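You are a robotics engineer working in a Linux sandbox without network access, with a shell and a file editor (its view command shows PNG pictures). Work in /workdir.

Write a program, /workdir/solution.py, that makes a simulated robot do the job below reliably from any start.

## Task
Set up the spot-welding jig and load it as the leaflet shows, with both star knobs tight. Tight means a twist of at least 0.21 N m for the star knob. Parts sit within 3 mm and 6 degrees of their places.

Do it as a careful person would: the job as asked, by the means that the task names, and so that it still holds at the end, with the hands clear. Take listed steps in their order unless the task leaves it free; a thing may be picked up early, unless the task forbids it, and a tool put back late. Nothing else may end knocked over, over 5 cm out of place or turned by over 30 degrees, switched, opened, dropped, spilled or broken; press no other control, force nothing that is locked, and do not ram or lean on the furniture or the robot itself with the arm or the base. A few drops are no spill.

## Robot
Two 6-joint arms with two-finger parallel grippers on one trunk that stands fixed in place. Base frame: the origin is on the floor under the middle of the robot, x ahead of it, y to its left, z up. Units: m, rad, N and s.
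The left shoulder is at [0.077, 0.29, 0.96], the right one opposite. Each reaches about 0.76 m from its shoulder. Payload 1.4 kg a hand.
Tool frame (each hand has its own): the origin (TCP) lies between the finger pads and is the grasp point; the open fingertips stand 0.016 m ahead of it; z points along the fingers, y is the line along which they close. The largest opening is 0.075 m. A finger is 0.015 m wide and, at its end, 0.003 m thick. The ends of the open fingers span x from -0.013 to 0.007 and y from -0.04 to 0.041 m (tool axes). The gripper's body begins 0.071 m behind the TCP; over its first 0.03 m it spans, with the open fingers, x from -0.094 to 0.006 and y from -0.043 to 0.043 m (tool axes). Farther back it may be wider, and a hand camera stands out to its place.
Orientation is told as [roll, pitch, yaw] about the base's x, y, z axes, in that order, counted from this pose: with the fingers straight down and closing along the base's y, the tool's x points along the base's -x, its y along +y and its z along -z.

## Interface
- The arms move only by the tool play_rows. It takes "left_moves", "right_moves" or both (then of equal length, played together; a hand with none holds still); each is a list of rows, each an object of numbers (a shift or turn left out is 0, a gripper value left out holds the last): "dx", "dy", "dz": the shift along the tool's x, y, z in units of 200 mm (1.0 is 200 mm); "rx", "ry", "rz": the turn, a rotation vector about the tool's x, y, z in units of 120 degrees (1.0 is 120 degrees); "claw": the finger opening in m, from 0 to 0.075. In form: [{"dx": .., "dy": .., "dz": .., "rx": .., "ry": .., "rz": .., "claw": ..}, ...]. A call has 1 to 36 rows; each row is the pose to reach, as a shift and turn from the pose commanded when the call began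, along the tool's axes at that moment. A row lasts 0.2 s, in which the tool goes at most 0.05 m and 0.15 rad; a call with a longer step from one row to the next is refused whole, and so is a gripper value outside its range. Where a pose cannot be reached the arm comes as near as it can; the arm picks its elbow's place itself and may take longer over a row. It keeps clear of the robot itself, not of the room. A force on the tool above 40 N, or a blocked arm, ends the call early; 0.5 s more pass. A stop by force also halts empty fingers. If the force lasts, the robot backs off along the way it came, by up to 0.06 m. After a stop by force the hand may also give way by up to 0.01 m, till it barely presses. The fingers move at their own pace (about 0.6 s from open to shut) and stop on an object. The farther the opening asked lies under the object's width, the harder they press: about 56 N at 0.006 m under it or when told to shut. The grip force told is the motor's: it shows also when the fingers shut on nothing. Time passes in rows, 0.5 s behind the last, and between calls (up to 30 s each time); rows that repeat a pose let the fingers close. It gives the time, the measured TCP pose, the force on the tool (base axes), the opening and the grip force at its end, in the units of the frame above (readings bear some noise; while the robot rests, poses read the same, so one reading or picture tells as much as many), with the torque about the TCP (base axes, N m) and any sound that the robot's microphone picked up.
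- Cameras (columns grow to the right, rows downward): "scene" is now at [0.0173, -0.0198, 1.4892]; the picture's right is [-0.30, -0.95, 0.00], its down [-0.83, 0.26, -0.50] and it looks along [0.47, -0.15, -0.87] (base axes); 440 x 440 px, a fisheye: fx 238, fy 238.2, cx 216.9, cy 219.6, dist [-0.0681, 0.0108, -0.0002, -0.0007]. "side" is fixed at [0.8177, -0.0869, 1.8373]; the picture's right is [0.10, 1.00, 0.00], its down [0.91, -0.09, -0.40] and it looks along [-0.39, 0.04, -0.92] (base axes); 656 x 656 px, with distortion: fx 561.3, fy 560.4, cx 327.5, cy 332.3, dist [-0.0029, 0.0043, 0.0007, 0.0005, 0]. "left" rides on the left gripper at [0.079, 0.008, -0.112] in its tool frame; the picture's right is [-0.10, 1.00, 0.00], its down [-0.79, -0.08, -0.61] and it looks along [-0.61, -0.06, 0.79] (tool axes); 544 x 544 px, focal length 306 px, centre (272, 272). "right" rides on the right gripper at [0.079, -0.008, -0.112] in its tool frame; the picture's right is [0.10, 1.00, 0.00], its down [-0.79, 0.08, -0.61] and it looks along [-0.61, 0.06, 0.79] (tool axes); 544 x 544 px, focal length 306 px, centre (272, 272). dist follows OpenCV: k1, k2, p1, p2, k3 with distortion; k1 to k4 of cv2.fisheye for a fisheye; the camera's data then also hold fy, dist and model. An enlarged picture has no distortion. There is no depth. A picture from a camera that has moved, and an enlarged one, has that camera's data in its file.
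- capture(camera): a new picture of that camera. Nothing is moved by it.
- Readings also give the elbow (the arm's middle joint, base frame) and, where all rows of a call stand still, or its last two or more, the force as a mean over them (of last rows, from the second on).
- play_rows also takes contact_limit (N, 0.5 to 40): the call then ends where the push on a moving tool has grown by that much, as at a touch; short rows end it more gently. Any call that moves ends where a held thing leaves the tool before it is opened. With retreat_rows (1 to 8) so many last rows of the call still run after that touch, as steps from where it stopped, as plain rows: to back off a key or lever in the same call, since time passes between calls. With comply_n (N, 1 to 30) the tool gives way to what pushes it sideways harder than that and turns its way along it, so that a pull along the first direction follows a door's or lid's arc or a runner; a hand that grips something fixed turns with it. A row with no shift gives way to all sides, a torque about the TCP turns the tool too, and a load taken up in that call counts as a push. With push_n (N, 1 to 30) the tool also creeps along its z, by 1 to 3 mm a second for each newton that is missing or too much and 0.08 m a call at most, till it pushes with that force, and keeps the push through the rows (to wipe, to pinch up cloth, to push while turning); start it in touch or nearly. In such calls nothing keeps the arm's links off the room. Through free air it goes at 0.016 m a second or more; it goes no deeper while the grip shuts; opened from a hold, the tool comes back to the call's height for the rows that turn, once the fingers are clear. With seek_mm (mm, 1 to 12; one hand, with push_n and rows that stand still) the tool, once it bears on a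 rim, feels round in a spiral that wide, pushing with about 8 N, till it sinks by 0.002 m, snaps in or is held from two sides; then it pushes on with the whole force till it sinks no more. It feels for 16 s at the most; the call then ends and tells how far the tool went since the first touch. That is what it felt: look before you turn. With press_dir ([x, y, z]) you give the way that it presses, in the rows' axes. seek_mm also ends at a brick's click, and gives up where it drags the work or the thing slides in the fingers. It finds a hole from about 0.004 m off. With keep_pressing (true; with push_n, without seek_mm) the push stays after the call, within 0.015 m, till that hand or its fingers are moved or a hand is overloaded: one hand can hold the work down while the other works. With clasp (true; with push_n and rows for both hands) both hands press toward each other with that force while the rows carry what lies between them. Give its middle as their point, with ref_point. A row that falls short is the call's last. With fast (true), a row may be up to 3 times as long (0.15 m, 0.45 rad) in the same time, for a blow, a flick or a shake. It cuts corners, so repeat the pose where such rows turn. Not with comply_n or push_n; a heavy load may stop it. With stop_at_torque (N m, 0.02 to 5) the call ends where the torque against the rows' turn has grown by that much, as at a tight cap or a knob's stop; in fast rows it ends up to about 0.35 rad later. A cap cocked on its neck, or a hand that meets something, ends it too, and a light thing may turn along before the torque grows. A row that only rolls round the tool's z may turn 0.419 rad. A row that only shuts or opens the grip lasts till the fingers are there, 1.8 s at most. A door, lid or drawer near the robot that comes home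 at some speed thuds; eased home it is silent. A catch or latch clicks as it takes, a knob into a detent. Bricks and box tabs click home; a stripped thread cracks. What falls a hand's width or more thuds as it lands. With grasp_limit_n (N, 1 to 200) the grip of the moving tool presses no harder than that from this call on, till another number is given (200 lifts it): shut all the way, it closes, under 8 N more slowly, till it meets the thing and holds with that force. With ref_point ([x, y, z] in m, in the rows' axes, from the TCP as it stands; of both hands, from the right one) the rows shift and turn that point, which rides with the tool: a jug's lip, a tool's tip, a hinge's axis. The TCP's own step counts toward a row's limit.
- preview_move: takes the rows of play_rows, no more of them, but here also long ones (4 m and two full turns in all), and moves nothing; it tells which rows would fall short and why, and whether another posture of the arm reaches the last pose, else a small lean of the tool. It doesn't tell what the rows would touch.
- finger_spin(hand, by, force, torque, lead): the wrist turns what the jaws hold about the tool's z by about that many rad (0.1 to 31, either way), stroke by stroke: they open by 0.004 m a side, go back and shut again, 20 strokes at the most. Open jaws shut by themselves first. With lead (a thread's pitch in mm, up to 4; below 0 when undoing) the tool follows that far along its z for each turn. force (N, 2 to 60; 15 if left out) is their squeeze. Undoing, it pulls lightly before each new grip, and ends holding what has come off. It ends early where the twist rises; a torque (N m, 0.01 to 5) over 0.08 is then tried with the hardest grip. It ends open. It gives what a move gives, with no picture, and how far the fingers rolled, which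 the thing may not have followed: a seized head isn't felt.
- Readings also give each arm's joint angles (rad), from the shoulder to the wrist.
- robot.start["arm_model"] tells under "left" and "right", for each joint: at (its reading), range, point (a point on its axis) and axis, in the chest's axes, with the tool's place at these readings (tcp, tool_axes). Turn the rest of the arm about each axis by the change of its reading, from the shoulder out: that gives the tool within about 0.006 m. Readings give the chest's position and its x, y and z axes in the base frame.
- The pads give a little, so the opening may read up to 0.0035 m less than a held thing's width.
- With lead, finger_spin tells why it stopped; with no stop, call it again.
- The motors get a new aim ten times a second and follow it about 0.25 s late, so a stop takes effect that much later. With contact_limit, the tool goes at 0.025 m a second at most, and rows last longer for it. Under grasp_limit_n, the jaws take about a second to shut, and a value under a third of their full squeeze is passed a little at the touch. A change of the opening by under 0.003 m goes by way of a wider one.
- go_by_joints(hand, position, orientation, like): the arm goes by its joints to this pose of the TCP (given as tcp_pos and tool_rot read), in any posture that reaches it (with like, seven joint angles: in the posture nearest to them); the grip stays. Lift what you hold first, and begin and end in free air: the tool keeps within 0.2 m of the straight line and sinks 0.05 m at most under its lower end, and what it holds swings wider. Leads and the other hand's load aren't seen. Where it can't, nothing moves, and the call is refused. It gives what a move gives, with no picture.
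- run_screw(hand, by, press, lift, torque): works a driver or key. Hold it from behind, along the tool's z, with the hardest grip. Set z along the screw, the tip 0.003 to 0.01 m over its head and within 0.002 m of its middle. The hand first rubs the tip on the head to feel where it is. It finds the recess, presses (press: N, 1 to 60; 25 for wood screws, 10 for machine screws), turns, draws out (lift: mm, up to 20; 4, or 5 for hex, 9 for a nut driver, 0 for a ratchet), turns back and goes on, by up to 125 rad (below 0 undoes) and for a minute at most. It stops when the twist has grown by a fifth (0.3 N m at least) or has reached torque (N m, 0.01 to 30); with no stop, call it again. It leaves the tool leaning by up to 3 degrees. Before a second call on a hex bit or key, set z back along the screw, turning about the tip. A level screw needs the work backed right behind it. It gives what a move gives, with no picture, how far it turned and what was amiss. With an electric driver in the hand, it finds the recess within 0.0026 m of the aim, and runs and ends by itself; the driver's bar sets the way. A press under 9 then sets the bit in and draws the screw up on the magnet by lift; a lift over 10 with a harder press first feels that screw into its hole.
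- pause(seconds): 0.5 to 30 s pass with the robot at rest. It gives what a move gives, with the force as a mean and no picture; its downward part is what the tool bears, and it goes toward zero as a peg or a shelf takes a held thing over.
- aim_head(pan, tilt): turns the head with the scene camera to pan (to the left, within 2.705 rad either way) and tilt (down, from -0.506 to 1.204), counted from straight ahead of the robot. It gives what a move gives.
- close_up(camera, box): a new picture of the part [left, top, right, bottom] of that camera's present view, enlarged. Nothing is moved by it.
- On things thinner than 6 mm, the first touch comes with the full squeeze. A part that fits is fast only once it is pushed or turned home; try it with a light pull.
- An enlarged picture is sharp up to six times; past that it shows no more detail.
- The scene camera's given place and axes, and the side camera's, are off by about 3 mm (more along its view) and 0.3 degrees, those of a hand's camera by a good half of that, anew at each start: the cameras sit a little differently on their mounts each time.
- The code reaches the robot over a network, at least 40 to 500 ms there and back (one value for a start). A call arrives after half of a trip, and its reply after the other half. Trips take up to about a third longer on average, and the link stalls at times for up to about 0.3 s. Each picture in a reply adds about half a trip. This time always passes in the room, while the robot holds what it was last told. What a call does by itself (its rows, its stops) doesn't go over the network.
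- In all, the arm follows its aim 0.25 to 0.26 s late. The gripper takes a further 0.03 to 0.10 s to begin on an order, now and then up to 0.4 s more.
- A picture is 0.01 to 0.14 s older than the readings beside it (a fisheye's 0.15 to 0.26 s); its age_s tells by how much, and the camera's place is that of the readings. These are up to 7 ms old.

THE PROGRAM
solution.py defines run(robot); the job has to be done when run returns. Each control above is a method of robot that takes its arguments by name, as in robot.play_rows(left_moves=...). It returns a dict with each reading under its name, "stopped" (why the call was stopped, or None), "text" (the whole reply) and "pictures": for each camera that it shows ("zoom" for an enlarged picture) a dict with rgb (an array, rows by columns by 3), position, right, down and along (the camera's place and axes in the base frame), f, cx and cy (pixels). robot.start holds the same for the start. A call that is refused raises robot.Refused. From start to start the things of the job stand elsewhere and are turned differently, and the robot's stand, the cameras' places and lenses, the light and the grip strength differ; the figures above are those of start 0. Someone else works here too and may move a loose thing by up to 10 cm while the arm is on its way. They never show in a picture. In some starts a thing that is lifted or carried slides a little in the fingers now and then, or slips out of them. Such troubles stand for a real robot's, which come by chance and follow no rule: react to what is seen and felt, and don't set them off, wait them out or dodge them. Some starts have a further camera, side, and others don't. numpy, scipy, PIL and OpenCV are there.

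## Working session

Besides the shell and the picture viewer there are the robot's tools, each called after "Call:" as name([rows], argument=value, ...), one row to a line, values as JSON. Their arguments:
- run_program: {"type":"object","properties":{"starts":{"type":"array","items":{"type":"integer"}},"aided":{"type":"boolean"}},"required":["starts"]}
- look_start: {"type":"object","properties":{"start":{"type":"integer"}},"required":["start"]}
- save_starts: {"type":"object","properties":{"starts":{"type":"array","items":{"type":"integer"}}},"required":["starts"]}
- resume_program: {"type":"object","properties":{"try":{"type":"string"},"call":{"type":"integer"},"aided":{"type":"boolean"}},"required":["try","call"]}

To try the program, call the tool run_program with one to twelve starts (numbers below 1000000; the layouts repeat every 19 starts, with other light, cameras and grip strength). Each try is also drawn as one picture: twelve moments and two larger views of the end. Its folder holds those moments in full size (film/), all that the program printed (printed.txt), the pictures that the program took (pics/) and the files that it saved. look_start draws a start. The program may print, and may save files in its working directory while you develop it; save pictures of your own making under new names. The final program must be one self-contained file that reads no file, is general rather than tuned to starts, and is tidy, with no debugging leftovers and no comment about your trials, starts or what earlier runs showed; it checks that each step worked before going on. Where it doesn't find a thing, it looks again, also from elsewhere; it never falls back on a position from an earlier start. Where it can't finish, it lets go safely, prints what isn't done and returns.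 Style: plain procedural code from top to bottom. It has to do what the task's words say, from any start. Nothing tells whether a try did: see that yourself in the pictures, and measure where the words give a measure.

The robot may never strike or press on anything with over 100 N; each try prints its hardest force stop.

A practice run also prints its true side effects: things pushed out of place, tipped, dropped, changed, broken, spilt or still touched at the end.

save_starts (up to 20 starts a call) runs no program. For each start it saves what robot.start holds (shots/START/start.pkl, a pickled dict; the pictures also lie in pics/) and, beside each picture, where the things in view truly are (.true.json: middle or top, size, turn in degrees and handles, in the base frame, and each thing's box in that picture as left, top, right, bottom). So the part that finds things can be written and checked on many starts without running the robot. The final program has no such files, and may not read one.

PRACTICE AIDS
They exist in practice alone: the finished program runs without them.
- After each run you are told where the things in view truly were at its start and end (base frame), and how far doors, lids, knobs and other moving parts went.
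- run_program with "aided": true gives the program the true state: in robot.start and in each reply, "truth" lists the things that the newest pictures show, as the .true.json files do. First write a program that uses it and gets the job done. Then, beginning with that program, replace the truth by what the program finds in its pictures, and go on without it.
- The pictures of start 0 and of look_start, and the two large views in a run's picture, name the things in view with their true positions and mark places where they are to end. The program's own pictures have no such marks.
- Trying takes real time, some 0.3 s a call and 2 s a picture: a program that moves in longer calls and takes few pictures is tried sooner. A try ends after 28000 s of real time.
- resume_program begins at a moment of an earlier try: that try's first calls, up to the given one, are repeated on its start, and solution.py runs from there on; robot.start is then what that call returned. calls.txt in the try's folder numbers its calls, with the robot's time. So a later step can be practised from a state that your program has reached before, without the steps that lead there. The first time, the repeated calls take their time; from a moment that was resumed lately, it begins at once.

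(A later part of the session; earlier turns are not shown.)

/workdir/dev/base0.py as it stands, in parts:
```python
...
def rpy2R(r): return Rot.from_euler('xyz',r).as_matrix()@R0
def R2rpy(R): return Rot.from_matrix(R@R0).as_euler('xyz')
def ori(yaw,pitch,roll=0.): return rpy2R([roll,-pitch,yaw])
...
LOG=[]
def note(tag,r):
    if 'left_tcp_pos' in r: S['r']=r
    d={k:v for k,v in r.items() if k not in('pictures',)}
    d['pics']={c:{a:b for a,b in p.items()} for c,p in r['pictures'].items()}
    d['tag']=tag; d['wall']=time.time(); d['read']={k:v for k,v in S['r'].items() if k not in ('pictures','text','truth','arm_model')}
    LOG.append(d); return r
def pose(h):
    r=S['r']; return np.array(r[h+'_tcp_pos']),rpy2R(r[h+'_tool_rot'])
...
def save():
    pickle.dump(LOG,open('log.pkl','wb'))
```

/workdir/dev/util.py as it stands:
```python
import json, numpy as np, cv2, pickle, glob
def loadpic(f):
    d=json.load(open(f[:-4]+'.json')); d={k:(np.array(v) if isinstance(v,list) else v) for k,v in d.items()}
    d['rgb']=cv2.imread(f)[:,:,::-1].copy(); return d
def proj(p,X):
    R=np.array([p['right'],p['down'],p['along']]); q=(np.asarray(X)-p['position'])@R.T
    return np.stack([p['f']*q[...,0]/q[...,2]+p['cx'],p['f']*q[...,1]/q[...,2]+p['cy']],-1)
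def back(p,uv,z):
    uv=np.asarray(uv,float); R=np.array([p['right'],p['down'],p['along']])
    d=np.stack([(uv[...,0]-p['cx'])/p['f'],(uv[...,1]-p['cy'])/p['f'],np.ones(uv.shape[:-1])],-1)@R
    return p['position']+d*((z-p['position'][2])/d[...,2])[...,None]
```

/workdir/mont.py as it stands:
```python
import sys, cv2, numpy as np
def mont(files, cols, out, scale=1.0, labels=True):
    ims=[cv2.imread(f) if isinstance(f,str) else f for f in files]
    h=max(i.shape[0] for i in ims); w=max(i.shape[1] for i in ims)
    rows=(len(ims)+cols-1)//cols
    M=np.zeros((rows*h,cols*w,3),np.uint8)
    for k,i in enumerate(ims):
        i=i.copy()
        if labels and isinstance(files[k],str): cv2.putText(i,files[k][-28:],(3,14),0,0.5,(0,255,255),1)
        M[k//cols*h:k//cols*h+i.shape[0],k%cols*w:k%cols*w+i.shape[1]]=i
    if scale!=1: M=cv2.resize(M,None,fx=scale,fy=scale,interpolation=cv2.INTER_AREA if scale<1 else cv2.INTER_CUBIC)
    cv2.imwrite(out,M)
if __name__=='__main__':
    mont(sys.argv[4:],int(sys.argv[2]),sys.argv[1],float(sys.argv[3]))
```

```bash
cd /workdir/dev; cat > eng.py <<'E'
import numpy as np, cv2
from scipy.spatial.transform import Rotation
from scipy.spatial import ConvexHull
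X,Y,Z=np.eye(3)
def unit(v): return v/np.linalg.norm(v,axis=-1,keepdims=True)
def rot(v): return Rotation.from_rotvec(v).as_matrix()
def rotvec(R): return Rotation.from_matrix(R).as_rotvec()
def frame(p=(0,0,0),R=np.eye(3)):
    T=np.eye(4); T[:3,:3]=R; T[:3,3]=p; return T
def inv(T): return frame(-T[:3,:3].T@T[:3,3],T[:3,:3].T)
def apply(T,P): return np.asarray(P)@T[:3,:3].T+T[:3,3]
def nudge(d): return frame(d[:3],rot(d[3:]))
def view_of(p,T=None):
    R=np.array([p['right'],p['down'],p['along']]).T
    u,_,vt=np.linalg.svd(R)
    img=np.sqrt(p['rgb'].astype(np.float32)+8)*16
    return dict(T=frame(p['position'],u@vt) if T is None else T,f=p['f'],c=np.array([p['cx'],p['cy']])-0.5,img=img,rgb=p['rgb'],memo={})
def project(v,P):
    q=apply(inv(v['T']),P)
    return v['f']*q[...,:2]/np.maximum(q[...,2:],1e-3)+v['c']
def hull(P):
    return np.unique(ConvexHull(P).equations.round(6),axis=0)
def box(x0,x1,y0,y1,z0,z1): return np.array([[x,y,z] for x in(x0,x1) for y in(y0,y1) for z in(z0,z1)])
def drum(x,y,r,z0,z1,n=16):
    a=np.arange(n)*2*np.pi/n
    return np.array([[x+r*np.cos(t),y+r*np.sin(t),z] for t in a for z in(z0,z1)])
def circle(x,y,z,r,n=24,sign=0):
    a=(np.arange(n)+.5)*2*np.pi/n
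    return np.c_[x+r*np.cos(a),y+r*np.sin(a),np.full(n,z),-np.sin(a),np.cos(a),0*a,np.full(n,sign)]
def line(a,b,step=0.004,sign=0):
    a,b=np.array(a,float),np.array(b,float); n=max(2,int(np.linalg.norm(b-a)/step))
    s=(np.arange(n)[:,None]+.5)/n
    return np.c_[a+(b-a)*s,np.tile(unit(b-a),(n,1)),np.full(n,sign)]
def rect(x0,x1,y0,y1,z,gap=0.,step=0.004):
    return np.vstack([line((x0+gap,y,z),(x1-gap,y,z),step) for y in(y0,y1)]+[line((x,y0+gap,z),(x,y1-gap,z),step) for x in(x0,x1)])
def shape(edges,solids,rods=()):
    return dict(edges=np.vstack(edges),solids=[hull(s) for s in solids],rods=list(rods))
def blocked(P,eye,solids,margin):
    out=np.zeros(len(P),bool)
    for pl in solids:
        a=P@pl[:,:3].T+pl[:,3]-margin; b=pl[:,:3]@eye+pl[:,3]-margin
        t=a/np.where(np.abs(a-b)<1e-12,1e-12,a-b)
        t0=np.where((a>0)&(b<=0),t,0).max(1); t1=np.where((a<=0)&(b>0),t,1).min(1)
        out|=(t0<t1)&~((a>0)&(b>0)).any(1)
    return out
def moved(solids,T):
    Ti=inv(T); return [pl@Ti for pl in solids]
def outline(sh,T,v,hide=(),own=True):
    eye=apply(inv(T),v['T'][:3,3]); E=[sh['edges']]
    for x,y,r,z0,z1 in sh['rods']:
        d=eye[:2]-(x,y); L=np.linalg.norm(d)
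        if L>1.2*r:
            for s in(-1,1):
                a=np.arctan2(d[1],d[0])+s*np.arccos(r/L); q=(x+r*np.cos(a),y+r*np.sin(a))
                E.append(line((*q,z0),(*q,z1),0.002))
    E=np.vstack(E)
    E=E[~blocked(E[:,:3],eye,sh['solids'],-0.0003)]
    P=apply(T,E[:,:3]); uv=project(v,P); h,w=v['img'].shape[:2]
    ok=(uv>3).all(1)&(uv<(w-4,h-4)).all(1)
    ok[ok]=~blocked(P[ok],v['T'][:3,3],hide,0.0005)
    E,P,uv=E[ok],P[ok],uv[ok]
    t=project(v,P+1e-4*E[:,3:6]@T[:3,:3].T)-uv
    t=t/(np.linalg.norm(t,axis=1,keepdims=True)+1e-12)
    return P,uv,np.c_[-t[:,1],t[:,0]],E
def edge_maps(v,tol):
    if tol not in v['memo']:
        g=cv2.GaussianBlur(v['img'],(0,0),max(0.8,0.3*tol))
        gx=cv2.Sobel(g,cv2.CV_32F,1,0)/8; gy=cv2.Sobel(g,cv2.CV_32F,0,1)/8
        m=np.array([np.sqrt(((gx*np.cos(a)+gy*np.sin(a))**2).mean(2)) for a in np.arange(8)*np.pi/8],np.float32)
        m=np.maximum(m-np.roll(m,4,0),0)*max(1,0.3*tol); m=m/(m+5)
        k=cv2.getStructuringElement(cv2.MORPH_ELLIPSE,(2*(tol//2)+1,)*2)
        m=[cv2.GaussianBlur(cv2.dilate(a,k),(0,0),0.4*tol) for a in m]
        v['memo'][tol]=np.array([a-0.5*cv2.GaussianBlur(a,(0,0),3*tol) for a in m])
    return v['memo'][tol]
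def scores(sh,T,v,Ts,tol,hide=(),most=300):
    P,uv,n,E=outline(sh,T,v,hide)
    if len(P)<8: return np.zeros(len(Ts))
    k=np.linspace(0,len(P)-1,min(len(P),most)).astype(int); M=edge_maps(v,tol); h,w=M.shape[1:]
    A=inv(v['T'])@Ts
    q=A[:,:3,:3]@E[k,:3].T+A[:,:3,3:]; d=A[:,:3,:3]@E[k,3:6].T
    u,s=q[:,0]/q[:,2],q[:,1]/q[:,2]
    b=np.rint(np.arctan2(d[:,0]-u*d[:,2],-(d[:,1]-s*d[:,2]))*8/np.pi).astype(int)%8
    u=np.rint(u*v['f']+v['c'][0]).astype(int); s=np.rint(s*v['f']+v['c'][1]).astype(int)
    return (M[b,s.clip(0,h-1),u.clip(0,w-1)]*((u>=0)&(u<w)&(s>=0)&(s<h))).mean(1)
def nudges(D):
    T=np.tile(np.eye(4),(len(D),1,1)); T[:,:3,:3]=rot(D[:,3:]); T[:,:3,3]=D[:,:3]; return T
def search(sh,T,v,F,sigma,tols,hide=(),n=3000):
    rng=np.random.default_rng(0); sigma=np.array(sigma); best=np.zeros((1,6)); spread=1.
    for tol in tols:
        D=np.vstack([best,best[rng.integers(len(best),size=n)]+rng.normal(size=(n,6))*sigma*spread])
        Ts=F@nudges(D)@inv(F)@T
        s=scores(sh,Ts[0],v,Ts,tol,hide)-0.002*((D/np.maximum(sigma,1e-9))**2).sum(1)
        o=np.argsort(-s)[:20]; best=D[o]; spread*=0.35
    return Ts[o[0]],s[o[0]]
def profiles(v,uv,n,reach):
    if 'soft' not in v['memo']: v['memo']['soft']=cv2.GaussianBlur(v['img'],(0,0),0.7)
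    s=np.arange(-reach-1,reach+1.01,0.5); t=np.c_[n[:,1],-n[:,0]]; a=0
    for o in(-1.2,0,1.2):
        q=(uv[:,None]+o*t[:,None]+s[None,:,None]*n[:,None]).astype(np.float32)
        a=a+cv2.remap(v['memo']['soft'],q[...,0],q[...,1],cv2.INTER_CUBIC,borderMode=cv2.BORDER_REPLICATE)/3
    d=(a[:,3:]-a[:,:-3])/1.5
    return s[:-3]+0.75,np.sqrt((d**2).mean(2)),d.mean(2),a
def refine(sh,T0,views,F,sigma,hide=(),reaches=(6,3,2),start=None):
    T=T0 if start is None else start; sigma=np.maximum(np.array(sigma,float),1e-7)
    for reach in reaches:
        Js,Ss,Ws,Es=[],[],[],[]
        for v in views:
            P,uv,n,E=outline(sh,T,v,hide)
            if len(P)<3: continue
            s,g,lum,_=profiles(v,uv,n,reach+1)
            g=np.where(lum*E[:,6:7]<0,0.3*g,g)
            l,c,r=g[:,:-2],g[:,1:-1],g[:,2:]
            peak=(c>=l)&(c>r)
            Ss.append(s[1:-1]+0.25*(r-l)/np.maximum(2*c-l-r,1e-6)*peak)
            Ws.append(peak*c**2/(c**2+3**2)*(c/(g.max(1,keepdims=True)+1e-6)))
            Q=apply(inv(F),P)
            Js.append(np.stack([((project(v,apply(F@nudge(e*1e-5),Q))-uv)*n).sum(1)/1e-5 for e in np.eye(6)],1)); Es.append(E)
        if not Js: return T,dict(n=0,share=0.,cov=np.diag(sigma**2),rms=9.)
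        J,S,W=np.vstack(Js),np.vstack(Ss),np.vstack(Ws)
        D=inv(F)@T@inv(T0)@F; d0=np.r_[D[:3,3],rotvec(D[:3,:3])]; d=np.zeros(6)
        for sg in np.geomspace(reach*0.6,max(0.6,reach*0.25),6):
            e=S-(J@d)[:,None]; w=W*np.exp(-0.5*(e/sg)**2); tot=w.sum(1)
            m=(w*S).sum(1)/(tot+1e-9); k=tot/(tot+0.15)
            H=(J.T*k)@J/(2*max(sg,0.8))**2+np.diag(1/sigma**2)
            d=np.linalg.solve(H,J.T@(k*m)/(2*max(sg,0.8))**2-d0/sigma**2)
        T=F@nudge(d)@inv(F)@T
    e=m-J@d
    return T,dict(n=len(J),share=float((k>0.4).mean()),cov=np.linalg.inv(H),rms=float(np.sqrt((k*e*e).sum()/(k.sum()+1e-9))),e=e,k=k,E=np.vstack(Es),J=J)
def draw(v,items,hide=(),scale=1):
    im=cv2.resize(v['rgb'][:,:,::-1].copy(),None,fx=scale,fy=scale,interpolation=cv2.INTER_CUBIC)
    for sh,T,col in items:
        for p in (outline(sh,T,v,hide)[1]+0.5)*scale-0.5:
            cv2.circle(im,(int(round(p[0]*16)),int(round(p[1]*16))),12,col,-1,cv2.LINE_AA,4)
    return im
E
cat > shp.py <<'E'
from eng import *
def plate_shape(hx=.0815,hy=.178,rh=.0091,th=.015,bh=.027,sh=.05):
    E=[circle(x,y,0,rh,20,1) for x in(-.05,0,.05) for y in(-.1,-.05,0,.05,.1)]
    E+=[rect(-hx,hx,-hy,hy,0,0.008,0.008)]
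    S=[box(-hx,hx,-hy,hy,-th,0)]; rods=[]
    for s in(-1,1):
        S+=[box(-.013,.013,s*.15,s*.174,0,bh),drum(0,s*.136,.004,0,sh,8),drum(0,s*.162,.004,0,.043,8)]
    return shape(E,S,rods)
def gripper(gap):
    S=[box(-.1,.008,-.09,.09,-.2,-.069)]
    for s in(-1,1):
        g=gap/2
        S.append(np.array([[x,s*(g+y),z] for x,y,z in[(-.002,0,.017),(.008,0,.017),(-.002,.004,.017),(.008,.004,.017),(-.018,0,0),(-.06,0,-.07),(.012,0,-.07),(-.06,.035,-.07),(.012,.035,-.07)]]))
    return [hull(s) for s in S]
E
cat > cal1.py <<'E'
import sys; sys.path.insert(0,'..')
from util import pickle
from shp import *
from mont import mont
np.set_printoptions(suppress=True,precision=1,linewidth=170)
R0=np.diag([-1.,1.,-1.])
def tool(r,h): return frame(r[h+'_tcp_pos'],Rotation.from_euler('xyz',r[h+'_tool_rot']).as_matrix()@R0)
PL=plate_shape()
out={}
for st in (0,3,8):
    L=pickle.load(open(f'../runs/004_start{st}/log.pkl','rb'))
    hold=[t for t in L[0]['truth'] if t['name'].startswith('blue')][0]['centre']
    v=view_of([d for d in L if d['tag']=='scenez'][0]['pics']['zoom'])
    T=frame([hold[0],hold[1]-.275,.755])
    T,s=search(PL,T,v,T,[.02,.02,.001,0,0,.05],(10,6,3))
    T,i=refine(PL,T,[v],T,[.01,.01,.004,.003,.003,.05])
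    print(st,'plate',T[:3,3]*1e3,np.degrees(rotvec(T[:3,:3])),s,i['share'],i['rms'])
    Tp=frame(T[:3,3],rot(Z*rotvec(T[:3,:3])[2]))
    ims=[draw(v,[(PL,T,(0,255,0))])]; rec=[]
    for d in L:
        if not d['tag'].startswith('cal_'): continue
        h=d['tag'][4:]; v=view_of(d['pics'][h]); F=tool(d['read'],h); hide=moved(gripper(.075),F)
        T,s=search(PL,Tp,v,F,[.005]*3+[.05]*3,(14,10,6,4,3),hide)
        T,i=refine(PL,T,[v],F,[.02]*3+[.2]*3,hide)
        Ft=Tp@inv(T)@F; D=inv(F)@Ft
        if st==0: print(h[0],np.array(d['read'][h+'_joint angles']),'dp',(Ft[:3,3]-F[:3,3])*1e3,'rot tool',np.degrees(rotvec(D[:3,:3])),'s%.2f sh%.2f rms%.2f n%d'%(s,i['share'],i['rms'],i['n']))
        rec.append(dict(h=h,read=d['read'],F=F,cam=v['T'],camp=inv(T)@v['T'],share=i['share'],cov=i['cov']))
        ims.append(draw(v,[(PL,T,(0,255,0))],hide))
    out[st]=dict(Tp=Tp,rec=rec,model=L[0]['arm_model'])
    if st==0: mont(ims[:3]+ims[17:20],3,'../v/a.png',1)
pickle.dump(out,open('cal1.pkl','wb'))
E
time python3 cal1.py
```

```text
0 plate [464.1 -95.5 756.9] [-0.  -0.1  0.3] 0.6536471074770238 1.0 0.49771622000626703
l [ 0.8 -0.   0.   2.   0.7  1.6  0.4] dp [ 8.7  7.8 -3.5] rot tool [-2.   0.7  2.3] s0.61 sh0.99 rms0.58 n384
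l [ 0.7  0.4  0.   1.5  0.9  1.5 -0. ] dp [ 7.9  6.2 -3.1] rot tool [-1.4  1.4  2.2] s0.64 sh0.99 rms0.58 n368
l [ 0.7  0.5  0.   1.7  0.5  1.4 -0.4] dp [ 8.   5.9 -3.7] rot tool [-0.7  1.7  2.3] s0.61 sh0.94 rms0.64 n370
l [1.  0.5 0.  1.2 1.3 1.8 0.9] dp [ 9.3  7.8 -3.3] rot tool [-2.3 -0.1  2.4] s0.63 sh1.00 rms0.59 n362
l [1.  0.7 0.  1.2 1.  1.8 0.8] dp [ 7.1  8.1 -3.8] rot tool [-2.1 -0.   2.8] s0.61 sh0.96 rms0.68 n330
l [ 0.7  0.3  0.   1.7  0.9  1.6 -0.4] dp [ 7.8  4.8 -2.3] rot tool [-0.8  1.7  2.4] s0.63 sh1.00 rms0.56 n410
l [ 0.6  0.7  0.   1.3  0.9  1.3 -0.4] dp [ 7.8  5.5 -4.3] rot tool [-0.8  1.7  2.1] s0.63 sh0.94 rms0.64 n368
l [1.  0.5 0.  1.6 0.7 1.9 1.1] dp [ 8.5  9.6 -4.9] rot tool [-2.2 -0.6  2.7] s0.60 sh0.98 rms0.73 n368
l [ 0.6  0.6  0.   1.   1.3  1.4 -0.5] dp [ 7.2  4.3 -3.1] rot tool [-0.6  1.6  2.1] s0.64 sh1.00 rms0.53 n406
l [ 0.8  0.6  0.   1.4  0.8  1.6 -0.1] dp [ 9.6  7.9 -3.2] rot tool [-1.2  1.5  2.3] s0.62 sh0.96 rms0.60 n345
l [1.  0.7 0.  1.2 1.1 1.9 0.7] dp [ 9.   8.9 -3.2] rot tool [-2.2  0.1  2.5] s0.60 sh0.99 rms0.67 n328
l [1.  0.6 0.  1.4 1.  1.9 0.8] dp [ 9.   8.5 -3.3] rot tool [-2.3  0.   2.7] s0.59 sh0.98 rms0.67 n335
l [0.8 0.3 0.  1.6 0.9 1.6 0.4] dp [ 7.9  7.  -4. ] rot tool [-2.   0.7  2.4] s0.64 sh1.00 rms0.55 n372
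l [ 0.6  0.3  0.   1.7  0.9  1.3 -0.3] dp [ 7.9  5.9 -2.9] rot tool [-1.   1.5  1.9] s0.63 sh0.99 rms0.59 n387
l [0.9 0.2 0.  1.9 0.7 1.7 0.3] dp [ 9.   7.5 -3. ] rot tool [-1.7  1.   2.7] s0.61 sh0.99 rms0.60 n347
l [ 0.8  0.3  0.   1.9  0.5  1.6 -0.2] dp [ 7.9  6.  -2.7] rot tool [-1.   1.5  2.5] s0.62 sh0.96 rms0.62 n377
r [ 0.5  0.5  0.   1.3  1.3  1.6 -0.1] dp [ 6.6  1.6 -4.8] rot tool [-0.6  0.8  3.5] s0.58 sh0.80 rms0.66 n327
r [0.4 0.3 0.  1.9 0.8 1.5 1.1] dp [ 5.8 -0.5 -4.1] rot tool [0.6 1.3 3.2] s0.59 sh0.68 rms0.84 n370
r [ 0.5  0.2  0.   1.5  1.4  1.7 -0.2] dp [ 7.8 -0.3 -3. ] rot tool [-1.5  0.9  3.2] s0.57 sh0.81 rms0.86 n358
r [0.3 0.3 0.  1.7 0.9 1.4 1. ] dp [ 6.1  1.6 -2.2] rot tool [0.9 1.3 3.4] s0.57 sh0.77 rms0.81 n376
r [ 0.2  0.4  0.   1.5  1.3  1.4 -0.8] dp [ 8.6  3.3 -3.7] rot tool [-1.6  0.1  3.5] s0.55 sh0.64 rms0.83 n388
r [0.7 0.4 0.  1.7 1.1 1.9 0.8] dp [ 5.9 -4.8 -4. ] rot tool [-0.3  1.5  2.9] s0.59 sh0.59 rms0.70 n338
r [0.6 0.7 0.  1.3 1.3 1.8 0.6] dp [ 6.4  0.  -3.9] rot tool [-0.3  1.3  3.2] s0.60 sh0.69 rms0.87 n319
r [ 0.3  0.5  0.   1.3  1.4  1.4 -0.1] dp [ 7.8  4.  -3.4] rot tool [-0.5  1.   3.5] s0.56 sh0.79 rms0.74 n350
r [ 0.2  0.3  0.   1.8  0.9  1.4 -0.7] dp [ 5.6  2.8 -4.6] rot tool [-1.1  0.1  3.4] s0.55 sh0.61 rms0.76 n367
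r [ 0.6  0.4  0.   1.3  1.5  1.8 -0.2] dp [ 9.   0.8 -2.8] rot tool [-1.6  0.8  3. ] s0.58 sh0.84 rms0.83 n389
r [ 0.4 -0.   0.   2.   0.8  1.6  0.1] dp [ 6.   2.5 -2.5] rot tool [-0.4  1.4  3.3] s0.55 sh0.51 rms0.83 n359
r [0.3 0.6 0.  1.2 1.4 1.4 1. ] dp [ 7.7  2.4 -2.1] rot tool [0.7 1.2 3.4] s0.57 sh0.95 rms0.67 n400
r [0.8 0.5 0.  1.5 1.2 2.  1.3] dp [ 6.4 -3.7 -4. ] rot tool [0.8 1.4 2.7] s0.58 sh0.49 rms0.83 n379
r [0.6 0.6 0.  1.5 1.1 1.8 1.1] dp [ 4.9 -0.9 -4.6] rot tool [0.7 1.2 2.9] s0.59 sh0.54 rms0.88 n358
r [ 0.3 -0.4  0.   2.4  0.7  1.4  0.1] dp [3.9 6.6 2.2] rot tool [0.5 1.3 3.8] s0.53 sh0.57 rms0.88 n396
r [ 0.2  0.3  0.   2.   0.6  1.2 -0.4] dp [ 5.5  2.3 -4.8] rot tool [-0.8  0.1  3.3] s0.53 sh0.63 rms0.43 n339
3 plate [460.3  -1.4 751.5] [-0.  -0.   0.1] 0.6715038189020747 1.0 0.37714129544240205
8 plate [457.7 104.3 758.3] [ 0.  -0.1  0.2] 0.6256869076309212 1.0 0.6431582091120326
real	3m28.030s
user	2m40.647s
sys	0m10.595s
```

View /workdir/v/a.png

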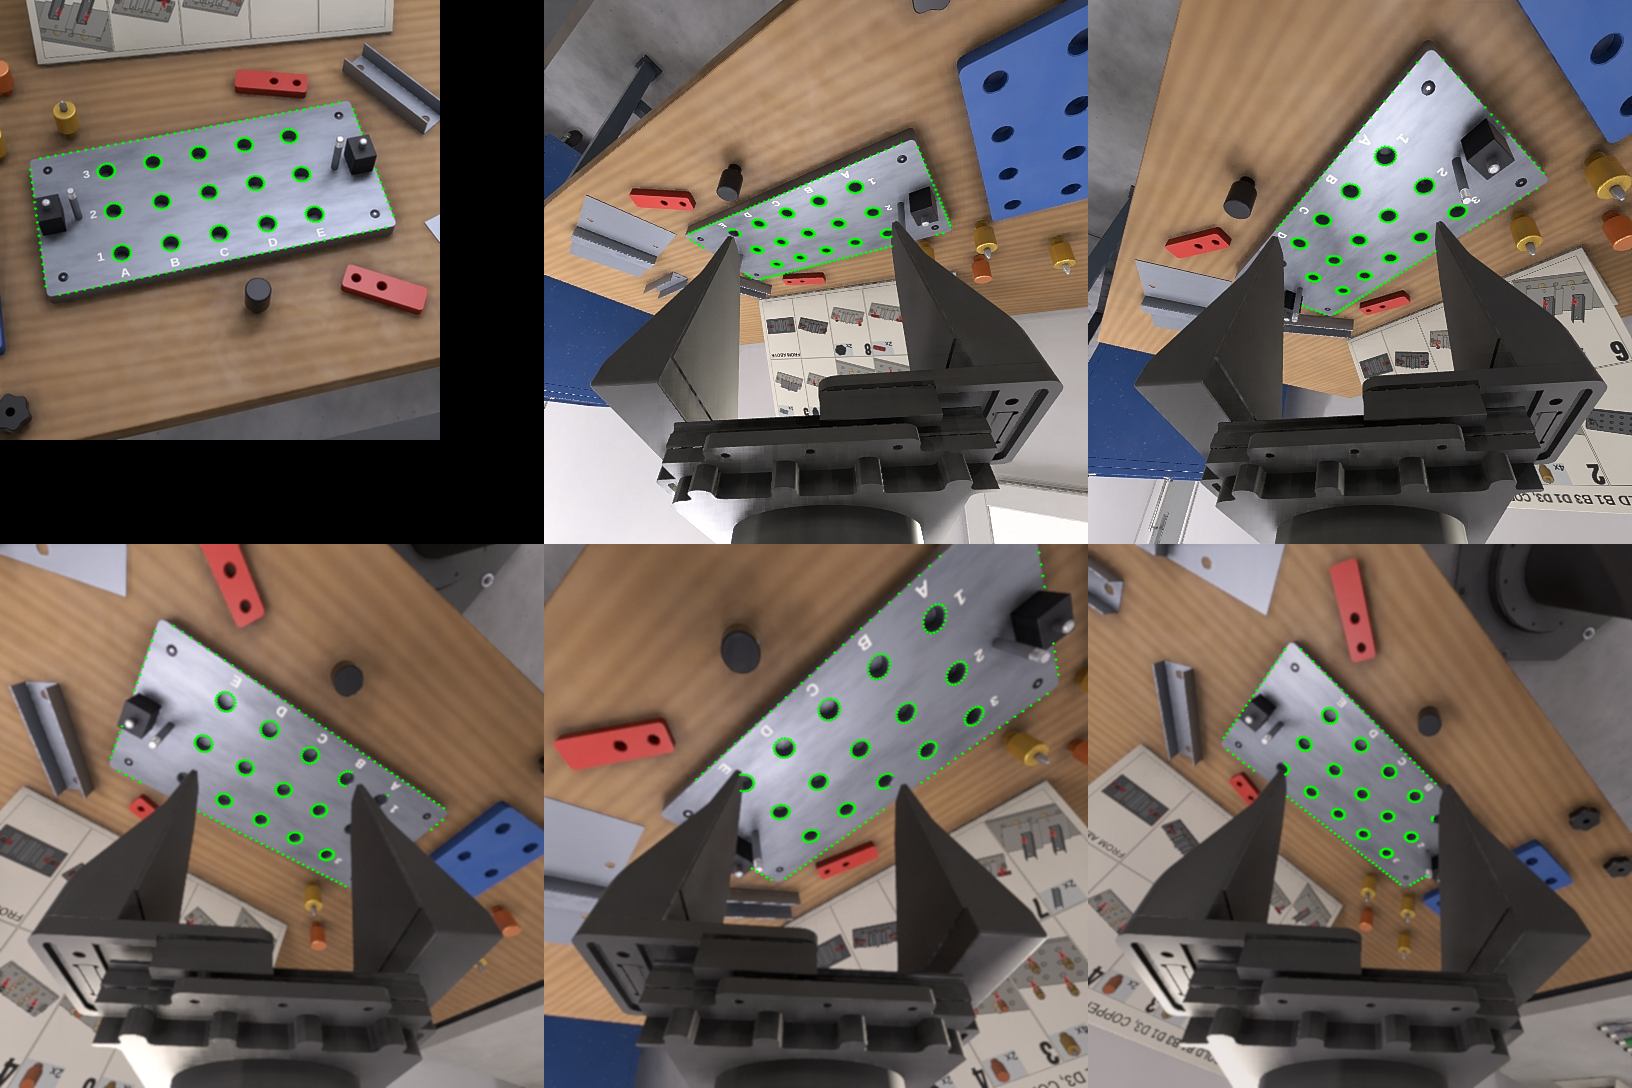

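```bash
cd /workdir/dev; cat > cal2.py <<'E'
import pickle
from eng import *
from scipy.optimize import least_squares
np.set_printoptions(suppress=True,precision=2,linewidth=170)
D=pickle.load(open('cal1.pkl','rb'))
I=[0,1,3,4,5,6]
def fk(m,q):
    T=frame([0,0,.96])
    for i,a in zip(I,q):
        R=rot(unit(np.array(m['axis'][i]))*(a-m['at'][i])); p=np.array(m['point'][i])
        T=T@frame(p-R@p,R)
    u,_,vt=np.linalg.svd(np.array(m['tool_axes']).T)
    return T@frame(m['tcp'],u@vt)
def vec(T): return np.r_[T[:3,3],rotvec(T[:3,:3])]
for st in D:
    d=D[st]
    for h in('left','right'):
        m=d['model'][h]; rec=[r for r in d['rec'] if r['h']==h]
        Q=np.array([np.array(r['read'][h+'_joint angles'])[I] for r in rec])
        e=np.array([vec(inv(fk(m,q))@r['F']) for q,r in zip(Q,rec)])
        mount=np.array([vec(inv(r['F'])@r['cam']) for r in rec])
        if st==0: print('fk-read',e.mean(0)*1e3,e.std(0)*1e3,'mount',mount.mean(0)*1e3,mount.std(0)*1e3)
        def res(x,raw=False):
            o=[]
            for q,r in zip(Q,rec):
                F=fk(m,q+x[:6])@inv(fk(m,q))@r['F']
                Fm=nudge(x[12:18]*0)@d['Tp']@nudge(x[12:18])@r['camp']@inv(inv(r['F'])@r['cam'])@inv(nudge(x[6:12]))
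                o.append(np.r_[Fm[:3,3]-F[:3,3],rotvec(Fm[:3,:3]@F[:3,:3].T)])
            o=np.array(o)
            if raw: return o
            return np.r_[(o/([.0005]*3+[.003]*3)).ravel(),x[:6]/.05,x[6:9]/.002,x[9:12]/.004,x[12:15]/.005,x[15:17]/1e-4,x[17]/.005]
        s=least_squares(res,np.zeros(18),loss='soft_l1'); o=res(s.x,True)
        print(st,h,'dq deg',np.degrees(s.x[:6]),'mount',s.x[6:9]*1e3,np.degrees(s.x[9:12]),'plate',(d['Tp'][:3,3]+s.x[12:15])*1e3)
        print('    res mm',o[:,:3].std(0)*1e3,'deg',np.degrees(o[:,3:].std(0)))
E
OMP_NUM_THREADS=1 python3 cal2.py
```

```text
fk-read [-0.07 -0.05 -0.02 -0.05 -0.01 -0.06] [0.16 0.24 0.22 0.77 0.72 0.98] mount [  79.04    7.97 -111.96 -497.34 -548.8  1599.89] [0.19 0.2  0.19 0.87 0.64 0.7 ]
0 left dq deg [-0.16  0.64 -0.08  0.96  1.16 -2.37] mount [-2.28  0.91 -0.09] [-0.27 -0.19  0.01] plate [459.32 -95.34 756.74]
    res mm [0.56 0.51 0.59] deg [0.05 0.07 0.15]
fk-read [ 0.01  0.08 -0.05 -0.36  0.11  0.01] [0.18 0.26 0.16 0.73 0.89 1.17] mount [  78.36   -7.61 -111.94 -532.86 -484.93 1413.75] [0.25 0.46 0.15 1.14 0.88 0.77]
0 right dq deg [-0.1   0.76  0.92 -0.52 -1.04  3.15] mount [-0.52 -2.62  2.72] [ 0.18 -0.11  0.03] plate [454.56 -95.75 749.86]
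    res mm [0.97 1.69 1.35] deg [0.35 0.26 0.21]
3 left dq deg [-0.24 -0.01  0.14  1.21 -0.44  2.3 ] mount [-1.78  1.44 -2.34] [-0.34 -0.17 -0.02] plate [454.89  -2.07 760.06]
    res mm [0.45 0.47 0.39] deg [0.07 0.09 0.16]
3 right dq deg [-0.43  0.58  0.62  3.7  -0.82  0.11] mount [-1.77 -1.17  0.7 ] [0.13 0.03 0.01] plate [440.83  -0.33 755.28]
    res mm [0.72 0.82 0.29] deg [0.13 0.17 0.16]
8 left dq deg [-0.4   0.06  1.12 -2.14 -0.45 -0.72] mount [ 2.83 -1.08 -2.  ] [ 0.09 -0.18  0.01] plate [461.55 102.47 753.  ]
    res mm [0.48 1.22 0.6 ] deg [0.19 0.2  0.27]
8 right dq deg [ 0.66  0.22  0.55 -1.18  2.78 -1.18] mount [ 3.88 -0.62 -1.87] [ 0.18 -0.42  0.  ] plate [462.18  97.64 755.35]
    res mm [0.82 0.89 0.74] deg [0.08 0.13 0.16]
```

```bash
cd /workdir; cat > dev/kin0.py <<'E'
JI=[0,1,3,4,5,6]
def fk(m,q,jac=False):
    T=frame([0,0,.96]); ax=[]
    for i,a in zip(JI,q):
        w=unit(np.array(m['axis'][i])); p=np.array(m['point'][i]); ax.append((apply(T,p),T[:3,:3]@w))
        R=rot(w*(a-m['at'][i])); T=T@frame(p-R@p,R)
    u,_,vt=np.linalg.svd(np.array(m['tool_axes']).T)
    T=T@frame(m['tcp'],u@vt)
    if jac: return T,np.array([np.r_[np.cross(w,T[:3,3]-p),w] for p,w in ax]).T
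    return T
def diff(A,B): return np.r_[A[:3,3]-B[:3,3],rotvec(A[:3,:3]@B[:3,:3].T)]
def ik(m,T,q):
    q=np.array(q,float)
    for _ in range(30):
        F,J=fk(m,q,True); e=diff(T,F)
        if np.abs(e).max()<1e-6: break
        q+=np.clip(np.linalg.solve(J.T@J+1e-6*np.eye(6),J.T@e),-.3,.3)
    return q
def joints(h): return np.array(S['r'][h+'_joint angles'])[JI]
def tool(h): return frame(*pose(h))
def play(robot,h,Ts,tag='play',claw=None,**kw):
    rows=[]
    for T in Ts:
        D=inv(S[h])@T; a=D[:3,3]/.2; b=rotvec(D[:3,:3])/np.radians(120)
        rows.append(dict(zip(('dx','dy','dz','rx','ry','rz'),map(float,np.r_[a,b]))))
        if claw is not None: rows[-1]['claw']=claw
    r=note(tag,robot.play_rows(**{h+'_moves':rows},**kw)); S[h]=Ts[-1]; LOG[-1]['cmd']=Ts[-1]; return r
def path(A,B,step=.04,ang=.13):
    d=diff(B,A); n=int(max(1,np.ceil(np.linalg.norm(d[:3])/step),np.ceil(np.linalg.norm(d[3:])/ang)))
    return [frame(A[:3,3]+d[:3]*i/n,rot(d[3:]*i/n)@A[:3,:3]) for i in range(1,n+1)]
def byj(robot,h,T):
    r=note('byj',robot.go_by_joints(hand=h,position=T[:3,3].tolist(),orientation=R2rpy(T[:3,:3]).tolist())); S[h]=T; LOG[-1]['cmd']=T; return r
E
cat dev/base0.py dev/eng.py dev/kin0.py > solution.py; cat >> solution.py <<'E'
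def run(robot):
    note('start',robot.start); M=robot.start['arm_model']
    rng=np.random.default_rng(1)
    byj(robot,'right',frame([0.25,-0.45,1.0],ori(0,0)))
    h='left'; m=M[h]
    for base in (frame([0.44,0.2,0.87],ori(0,0.2)),frame([0.47,0.0,0.87],ori(-.5,0.45))):
        byj(robot,h,base); q0=ik(m,base,joints(h))
        for k in range(45):
            q=ik(m,S[h],joints(h)); amp=[.01,.02,.05][k%3]
            q=q+rng.uniform(-1,1,6)*amp*np.array([1,1,1,1.5,1.5,1.5])-0.2*(q-q0)
            play(robot,h,path(S[h],fk(m,q),step=[.04,.005][k%2])+[fk(m,q)],'rnd%d'%(k%2))
        for k in range(24):
            q=q0+rng.uniform(-1,1,6)*.04; T=fk(m,q); A=np.array([.015,.02,.02,.04,.04,.04])*[1,-1,1,1,1,1]
            mode=k%3
            if mode==0: seq=[(-1)**i*(1-i/12) for i in range(12)]
            elif mode==1: seq=[(-1)**(i//2)*(1-(i//2)/8)*.8 for i in range(16)]
            else: seq=[(-1)**i*(1-i/20)*.7 for i in range(20)]
            play(robot,h,path(S[h],T)+[fk(m,q+A*s) for s in seq]+[T],'dith%d'%mode)
    byj(robot,'left',frame([0.33,0.0,0.95],ori(0,0)))
    byj(robot,'right',frame([0.34,-0.26,0.96],ori(1.3,0.7)))
    note('g',robot.capture(camera='right'))
    note('gz',robot.close_up(camera='right',box=[130,60,410,340]))
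    note('gz',robot.close_up(camera='left',box=[160,150,380,370]))
    for c in (0.03,0.0):
        play(robot,'left',[S['left']]*5,claw=c)
        note('gz',robot.close_up(camera='left',box=[160,150,380,370]))
    save()
E
```

```text
(no output)
```

Call:
run_program(starts=[3,8])

```text
start 3: the program ran to its end; ended at 333 s after 150 calls; force stops 0; side effects: none; picture: runs/005_start3/film.png
truly, at the start (base frame, m): locating post middle [0.429, 0.409, 0.768], turned -23.0 degrees; locating post middle [0.292, 0.349, 0.768], turned 57.0 degrees; locating post middle [0.611, 0.288, 0.768], turned -102.0 degrees; locating post middle [0.59, 0.204, 0.768], turned 126.0 degrees; rest post middle [0.335, 0.188, 0.761], turned -155.0 degrees; rest post middle [0.368, 0.363, 0.761], turned 31.0 degrees; backing post middle [0.413, 0.191, 0.761], turned 33.0 degrees; backing post middle [0.405, 0.489, 0.761], turned -121.0 degrees; ribbed panel middle [0.359, -0.375, 0.75], turned 92.0 degrees; steel channel middle [0.472, -0.273, 0.751], turned 178.0 degrees; clamp strap middle [0.319, 0.016, 0.746], turned 98.0 degrees; steel channel middle [0.594, -0.324, 0.751], turned -41.0 degrees; clamp strap middle [0.314, -0.163, 0.746], turned -122.0 degrees; star knob middle [0.545, 0.454, 0.749], turned -154.0 degrees; star knob middle [0.478, 0.408, 0.749], turned 179.0 degrees; blue post holder middle [0.44, 0.275, 0.749], turned -90.0 degrees
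truly, at the end (base frame, m): locating post middle [0.429, 0.409, 0.768], turned -23.0 degrees; locating post middle [0.292, 0.349, 0.768], turned 57.0 degrees; locating post middle [0.611, 0.288, 0.768], turned -102.0 degrees; locating post middle [0.59, 0.204, 0.768], turned 126.0 degrees; rest post middle [0.335, 0.188, 0.761], turned -155.0 degrees; rest post middle [0.368, 0.363, 0.761], turned 31.0 degrees; backing post middle [0.413, 0.191, 0.761], turned 33.0 degrees; backing post middle [0.405, 0.489, 0.761], turned -121.0 degrees; ribbed panel middle [0.359, -0.375, 0.75], turned 92.0 degrees; steel channel middle [0.472, -0.273, 0.751], turned 178.0 degrees; clamp strap middle [0.319, 0.016, 0.746], turned 98.0 degrees; steel channel middle [0.594, -0.324, 0.751], turned -41.0 degrees; clamp strap middle [0.314, -0.163, 0.746], turned -122.0 degrees; star knob middle [0.545, 0.454, 0.749], turned -154.0 degrees; star knob middle [0.478, 0.408, 0.749], turned 179.0 degrees; blue post holder middle [0.44, 0.275, 0.749], turned -90.0 degrees

start 8: the program ran to its end; ended at 340 s after 150 calls; force stops 0; side effects: none; picture: runs/005_start8/film.png
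truly, at the start (base frame, m): locating post middle [0.346, 0.306, 0.768], turned -71.0 degrees; locating post middle [0.614, 0.115, 0.768], turned 125.0 degrees; locating post middle [0.566, 0.436, 0.768], turned -54.0 degrees; locating post middle [0.629, 0.316, 0.768], turned 134.0 degrees; rest post middle [0.578, 0.286, 0.761], turned -179.0 degrees; rest post middle [0.679, 0.429, 0.761], turned -114.0 degrees; backing post middle [0.331, 0.198, 0.761], turned -163.0 degrees; backing post middle [0.396, 0.503, 0.761], turned 23.0 degrees; ribbed panel middle [0.346, -0.239, 0.75], turned -81.0 degrees; steel channel middle [0.568, -0.158, 0.751], turned 76.0 degrees; clamp strap middle [0.31, 0.118, 0.746], turned 174.0 degrees; steel channel middle [0.512, -0.295, 0.751], turned 60.0 degrees; clamp strap middle [0.321, 0.032, 0.746], turned 88.0 degrees; star knob middle [0.279, 0.38, 0.749], turned -96.0 degrees; star knob middle [0.315, 0.476, 0.749], turned 71.0 degrees; blue post holder middle [0.44, 0.375, 0.749], turned -90.0 degrees
truly, at the end (base frame, m): locating post middle [0.346, 0.306, 0.768], turned -71.0 degrees; locating post middle [0.614, 0.115, 0.768], turned 125.0 degrees; locating post middle [0.566, 0.436, 0.768], turned -54.0 degrees; locating post middle [0.629, 0.316, 0.768], turned 134.0 degrees; rest post middle [0.578, 0.286, 0.761], turned -179.0 degrees; rest post middle [0.679, 0.429, 0.761], turned -114.0 degrees; backing post middle [0.331, 0.198, 0.761], turned -163.0 degrees; backing post middle [0.396, 0.503, 0.761], turned 23.0 degrees; ribbed panel middle [0.346, -0.239, 0.75], turned -81.0 degrees; steel channel middle [0.568, -0.158, 0.751], turned 76.0 degrees; clamp strap middle [0.31, 0.118, 0.746], turned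 174.0 degrees; steel channel middle [0.512, -0.295, 0.751], turned 60.0 degrees; clamp strap middle [0.321, 0.032, 0.746], turned 88.0 degrees; star knob middle [0.279, 0.38, 0.749], turned -96.0 degrees; star knob middle [0.315, 0.476, 0.749], turned 71.0 degrees; blue post holder middle [0.44, 0.375, 0.749], turned -90.0 degrees
```

```bash
cd /workdir/dev; cat > fr1.py <<'E'
import glob
exec(open('base0.py').read()); exec(open('eng.py').read()); exec(open('kin0.py').read())
import matplotlib; matplotlib.use('Agg'); import matplotlib.pyplot as plt
np.set_printoptions(suppress=True,precision=2,linewidth=170)
fig,ax=plt.subplots(2,6,figsize=(18,7))
for r,f in enumerate(sorted(glob.glob('../runs/005*/log.pkl'))):
    L=pickle.load(open(f,'rb')); m=L[0]['arm_model']['left']; prev=None; out={}
    for d in L[2:]:
        if 'cmd' not in d or d['tag'][:3] not in('rnd','dit','byj'): continue
        F=frame(d['left_tcp_pos'],rpy2R(d['left_tool_rot']))
        q=ik(m,F,np.array(d['left_joint angles'])[JI]); qc=ik(m,d['cmd'],q)
        if d['tag'][:3]!='byj': out.setdefault(d['tag'],[]).append(np.r_[qc-prev,qc-q,diff(d['cmd'],F)])
        prev=q
    for k,v in out.items():
        v=np.array(v)*1e3; print(k,'q err',v[:,6:12].mean(0),v[:,6:12].std(0),'xyz',v[:,12:15].mean(0),v[:,12:15].std(0))
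        if k[:3]=='rnd':
            for j in range(6): ax[r,j].plot(v[:,j],v[:,6+j],'.'); ax[r,j].grid(True)
plt.tight_layout(); plt.savefig('../v/a.png',dpi=90)
E
OMP_NUM_THREADS=1 python3 fr1.py; cd ..;  python3 mont.py v/b.png 3 1 $(ls runs/005_start3/pics/*.png | tail -5)
```

```text
Traceback (most recent call last):
  File "/workdir/dev/fr1.py", line 3, in <module>
    import matplotlib; matplotlib.use('Agg'); import matplotlib.pyplot as plt
    ^^^^^^^^^^^^^^^^^
ModuleNotFoundError: No module named 'matplotlib'
```

```bash
cd /workdir/dev; cat > plot.py <<'E'
import numpy as np, cv2
def scat(series,title='',w=300,h=260):
    im=np.full((h,w,3),255,np.uint8); A=np.vstack([np.c_[x,y] for x,y in series]); lo=A.min(0); hi=A.max(0); sp=hi-lo+1e-9
    f=lambda p:(int(10+(p[0]-lo[0])/sp[0]*(w-20)),int(h-10-(p[1]-lo[1])/sp[1]*(h-40)))
    cv2.line(im,f((lo[0],0)),f((hi[0],0)),(200,200,200)); cv2.line(im,f((0,lo[1])),f((0,hi[1])),(200,200,200))
    for (x,y),c in zip(series,[(255,0,0),(0,0,255),(0,150,0),(0,0,0),(200,0,200)]*9):
        for p in zip(x,y): cv2.circle(im,f(p),2,c,-1)
    cv2.putText(im,'%s x %.1f..%.1f y %.1f..%.1f'%(title,lo[0],hi[0],lo[1],hi[1]),(2,12),0,0.38,(0,0,0)); cv2.rectangle(im,(0,0),(w-1,h-1),(0,0,0))
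    return im
E
cat > fr1.py <<'E'
import glob,sys; sys.path.insert(0,'..')
from mont import mont
from plot import scat
exec(open('base0.py').read()); exec(open('eng.py').read()); exec(open('kin0.py').read())
np.set_printoptions(suppress=True,precision=1,linewidth=170)
ims=[]
for r,f in enumerate(sorted(glob.glob('../runs/005*/log.pkl'))):
    L=pickle.load(open(f,'rb')); m=L[0]['arm_model']['left']; prev=None; out={}
    for d in L[2:]:
        if 'cmd' not in d or d['tag'][:3] not in('rnd','dit','byj'): continue
        F=frame(d['left_tcp_pos'],rpy2R(d['left_tool_rot']))
        q=ik(m,F,np.array(d['left_joint angles'])[JI]); qc=ik(m,d['cmd'],q)
        if d['tag'][:3]!='byj': out.setdefault(d['tag'],[]).append(np.r_[qc-prev,qc-q,diff(d['cmd'],F)])
        prev=q
    for k in out:
        v=out[k]=np.array(out[k])*1e3; print(k,'q err',v[:,6:12].mean(0),v[:,6:12].std(0),'xyz',v[:,12:15].mean(0),v[:,12:15].std(0))
    ims+=[scat([(out[k][:,j],out[k][:,6+j]) for k in('rnd0','rnd1')],str(j)) for j in range(6)]
mont(ims,6,'../v/a.png')
E
OMP_NUM_THREADS=1 python3 fr1.py
```

```text
rnd0 q err [-0.5 -0.  -1.2 -0.9  0.6  0.4] [ 3.4 10.5  5.9  5.4  5.3  5.3] xyz [0.8 0.1 0.4] [1.9 1.9 4.4]
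rnd1 q err [ 0.6 -1.3 -1.5  0.3  1.5 -0.8] [2.9 8.6 5.5 5.5 4.5 5.8] xyz [ 0.4 -0.2  1. ] [1.8 1.6 3.9]
dith0 q err [-0.1  0.3 -1.6 -0.1  0.9  0.4] [0.9 2.  2.6 3.2 1.8 1.9] xyz [ 0.5 -0.1  0.4] [0.8 0.4 0.9]
dith1 q err [ 0.2  0.4 -2.9  0.1  0.8 -0.2] [1.  2.4 3.6 2.2 2.5 1.9] xyz [ 0.9 -0.2  0.6] [0.8 0.5 1. ]
dith2 q err [ 0.  -0.7 -1.7 -1.1  0.4  0.2] [0.8 3.5 2.6 2.8 1.3 1.5] xyz [ 0.8 -0.3  0.8] [0.4 0.3 1.5]
rnd0 q err [-0.8  0.7 -2.4 -0.4 -0.8 -0.5] [ 3.8 10.6  7.4  4.9  5.2  5.1] xyz [ 0.8 -0.1  0.4] [2. 2. 5.]
rnd1 q err [ 0.3 -1.1 -2.2  0.8  1.2 -0.6] [3.5 9.2 6.3 5.6 5.  5.3] xyz [ 0.4 -0.2  1. ] [1.9 1.8 4.1]
dith0 q err [ 0.  -0.4 -2.6 -0.   0.3  0. ] [0.9 4.  4.1 3.4 2.2 1.7] xyz [ 0.8 -0.3  1. ] [0.8 0.3 1.4]
dith1 q err [-0.1 -0.5 -2.6 -0.3 -0.  -0.6] [1.2 2.5 3.7 3.4 1.5 1.6] xyz [ 0.9 -0.3  1. ] [0.7 0.5 0.6]
dith2 q err [-0.4 -0.6 -2.7 -0.5  0.1 -0.2] [0.8 4.1 3.4 2.8 2.3 2. ] xyz [ 1.  -0.2  1. ] [0.8 0.5 2. ]
```

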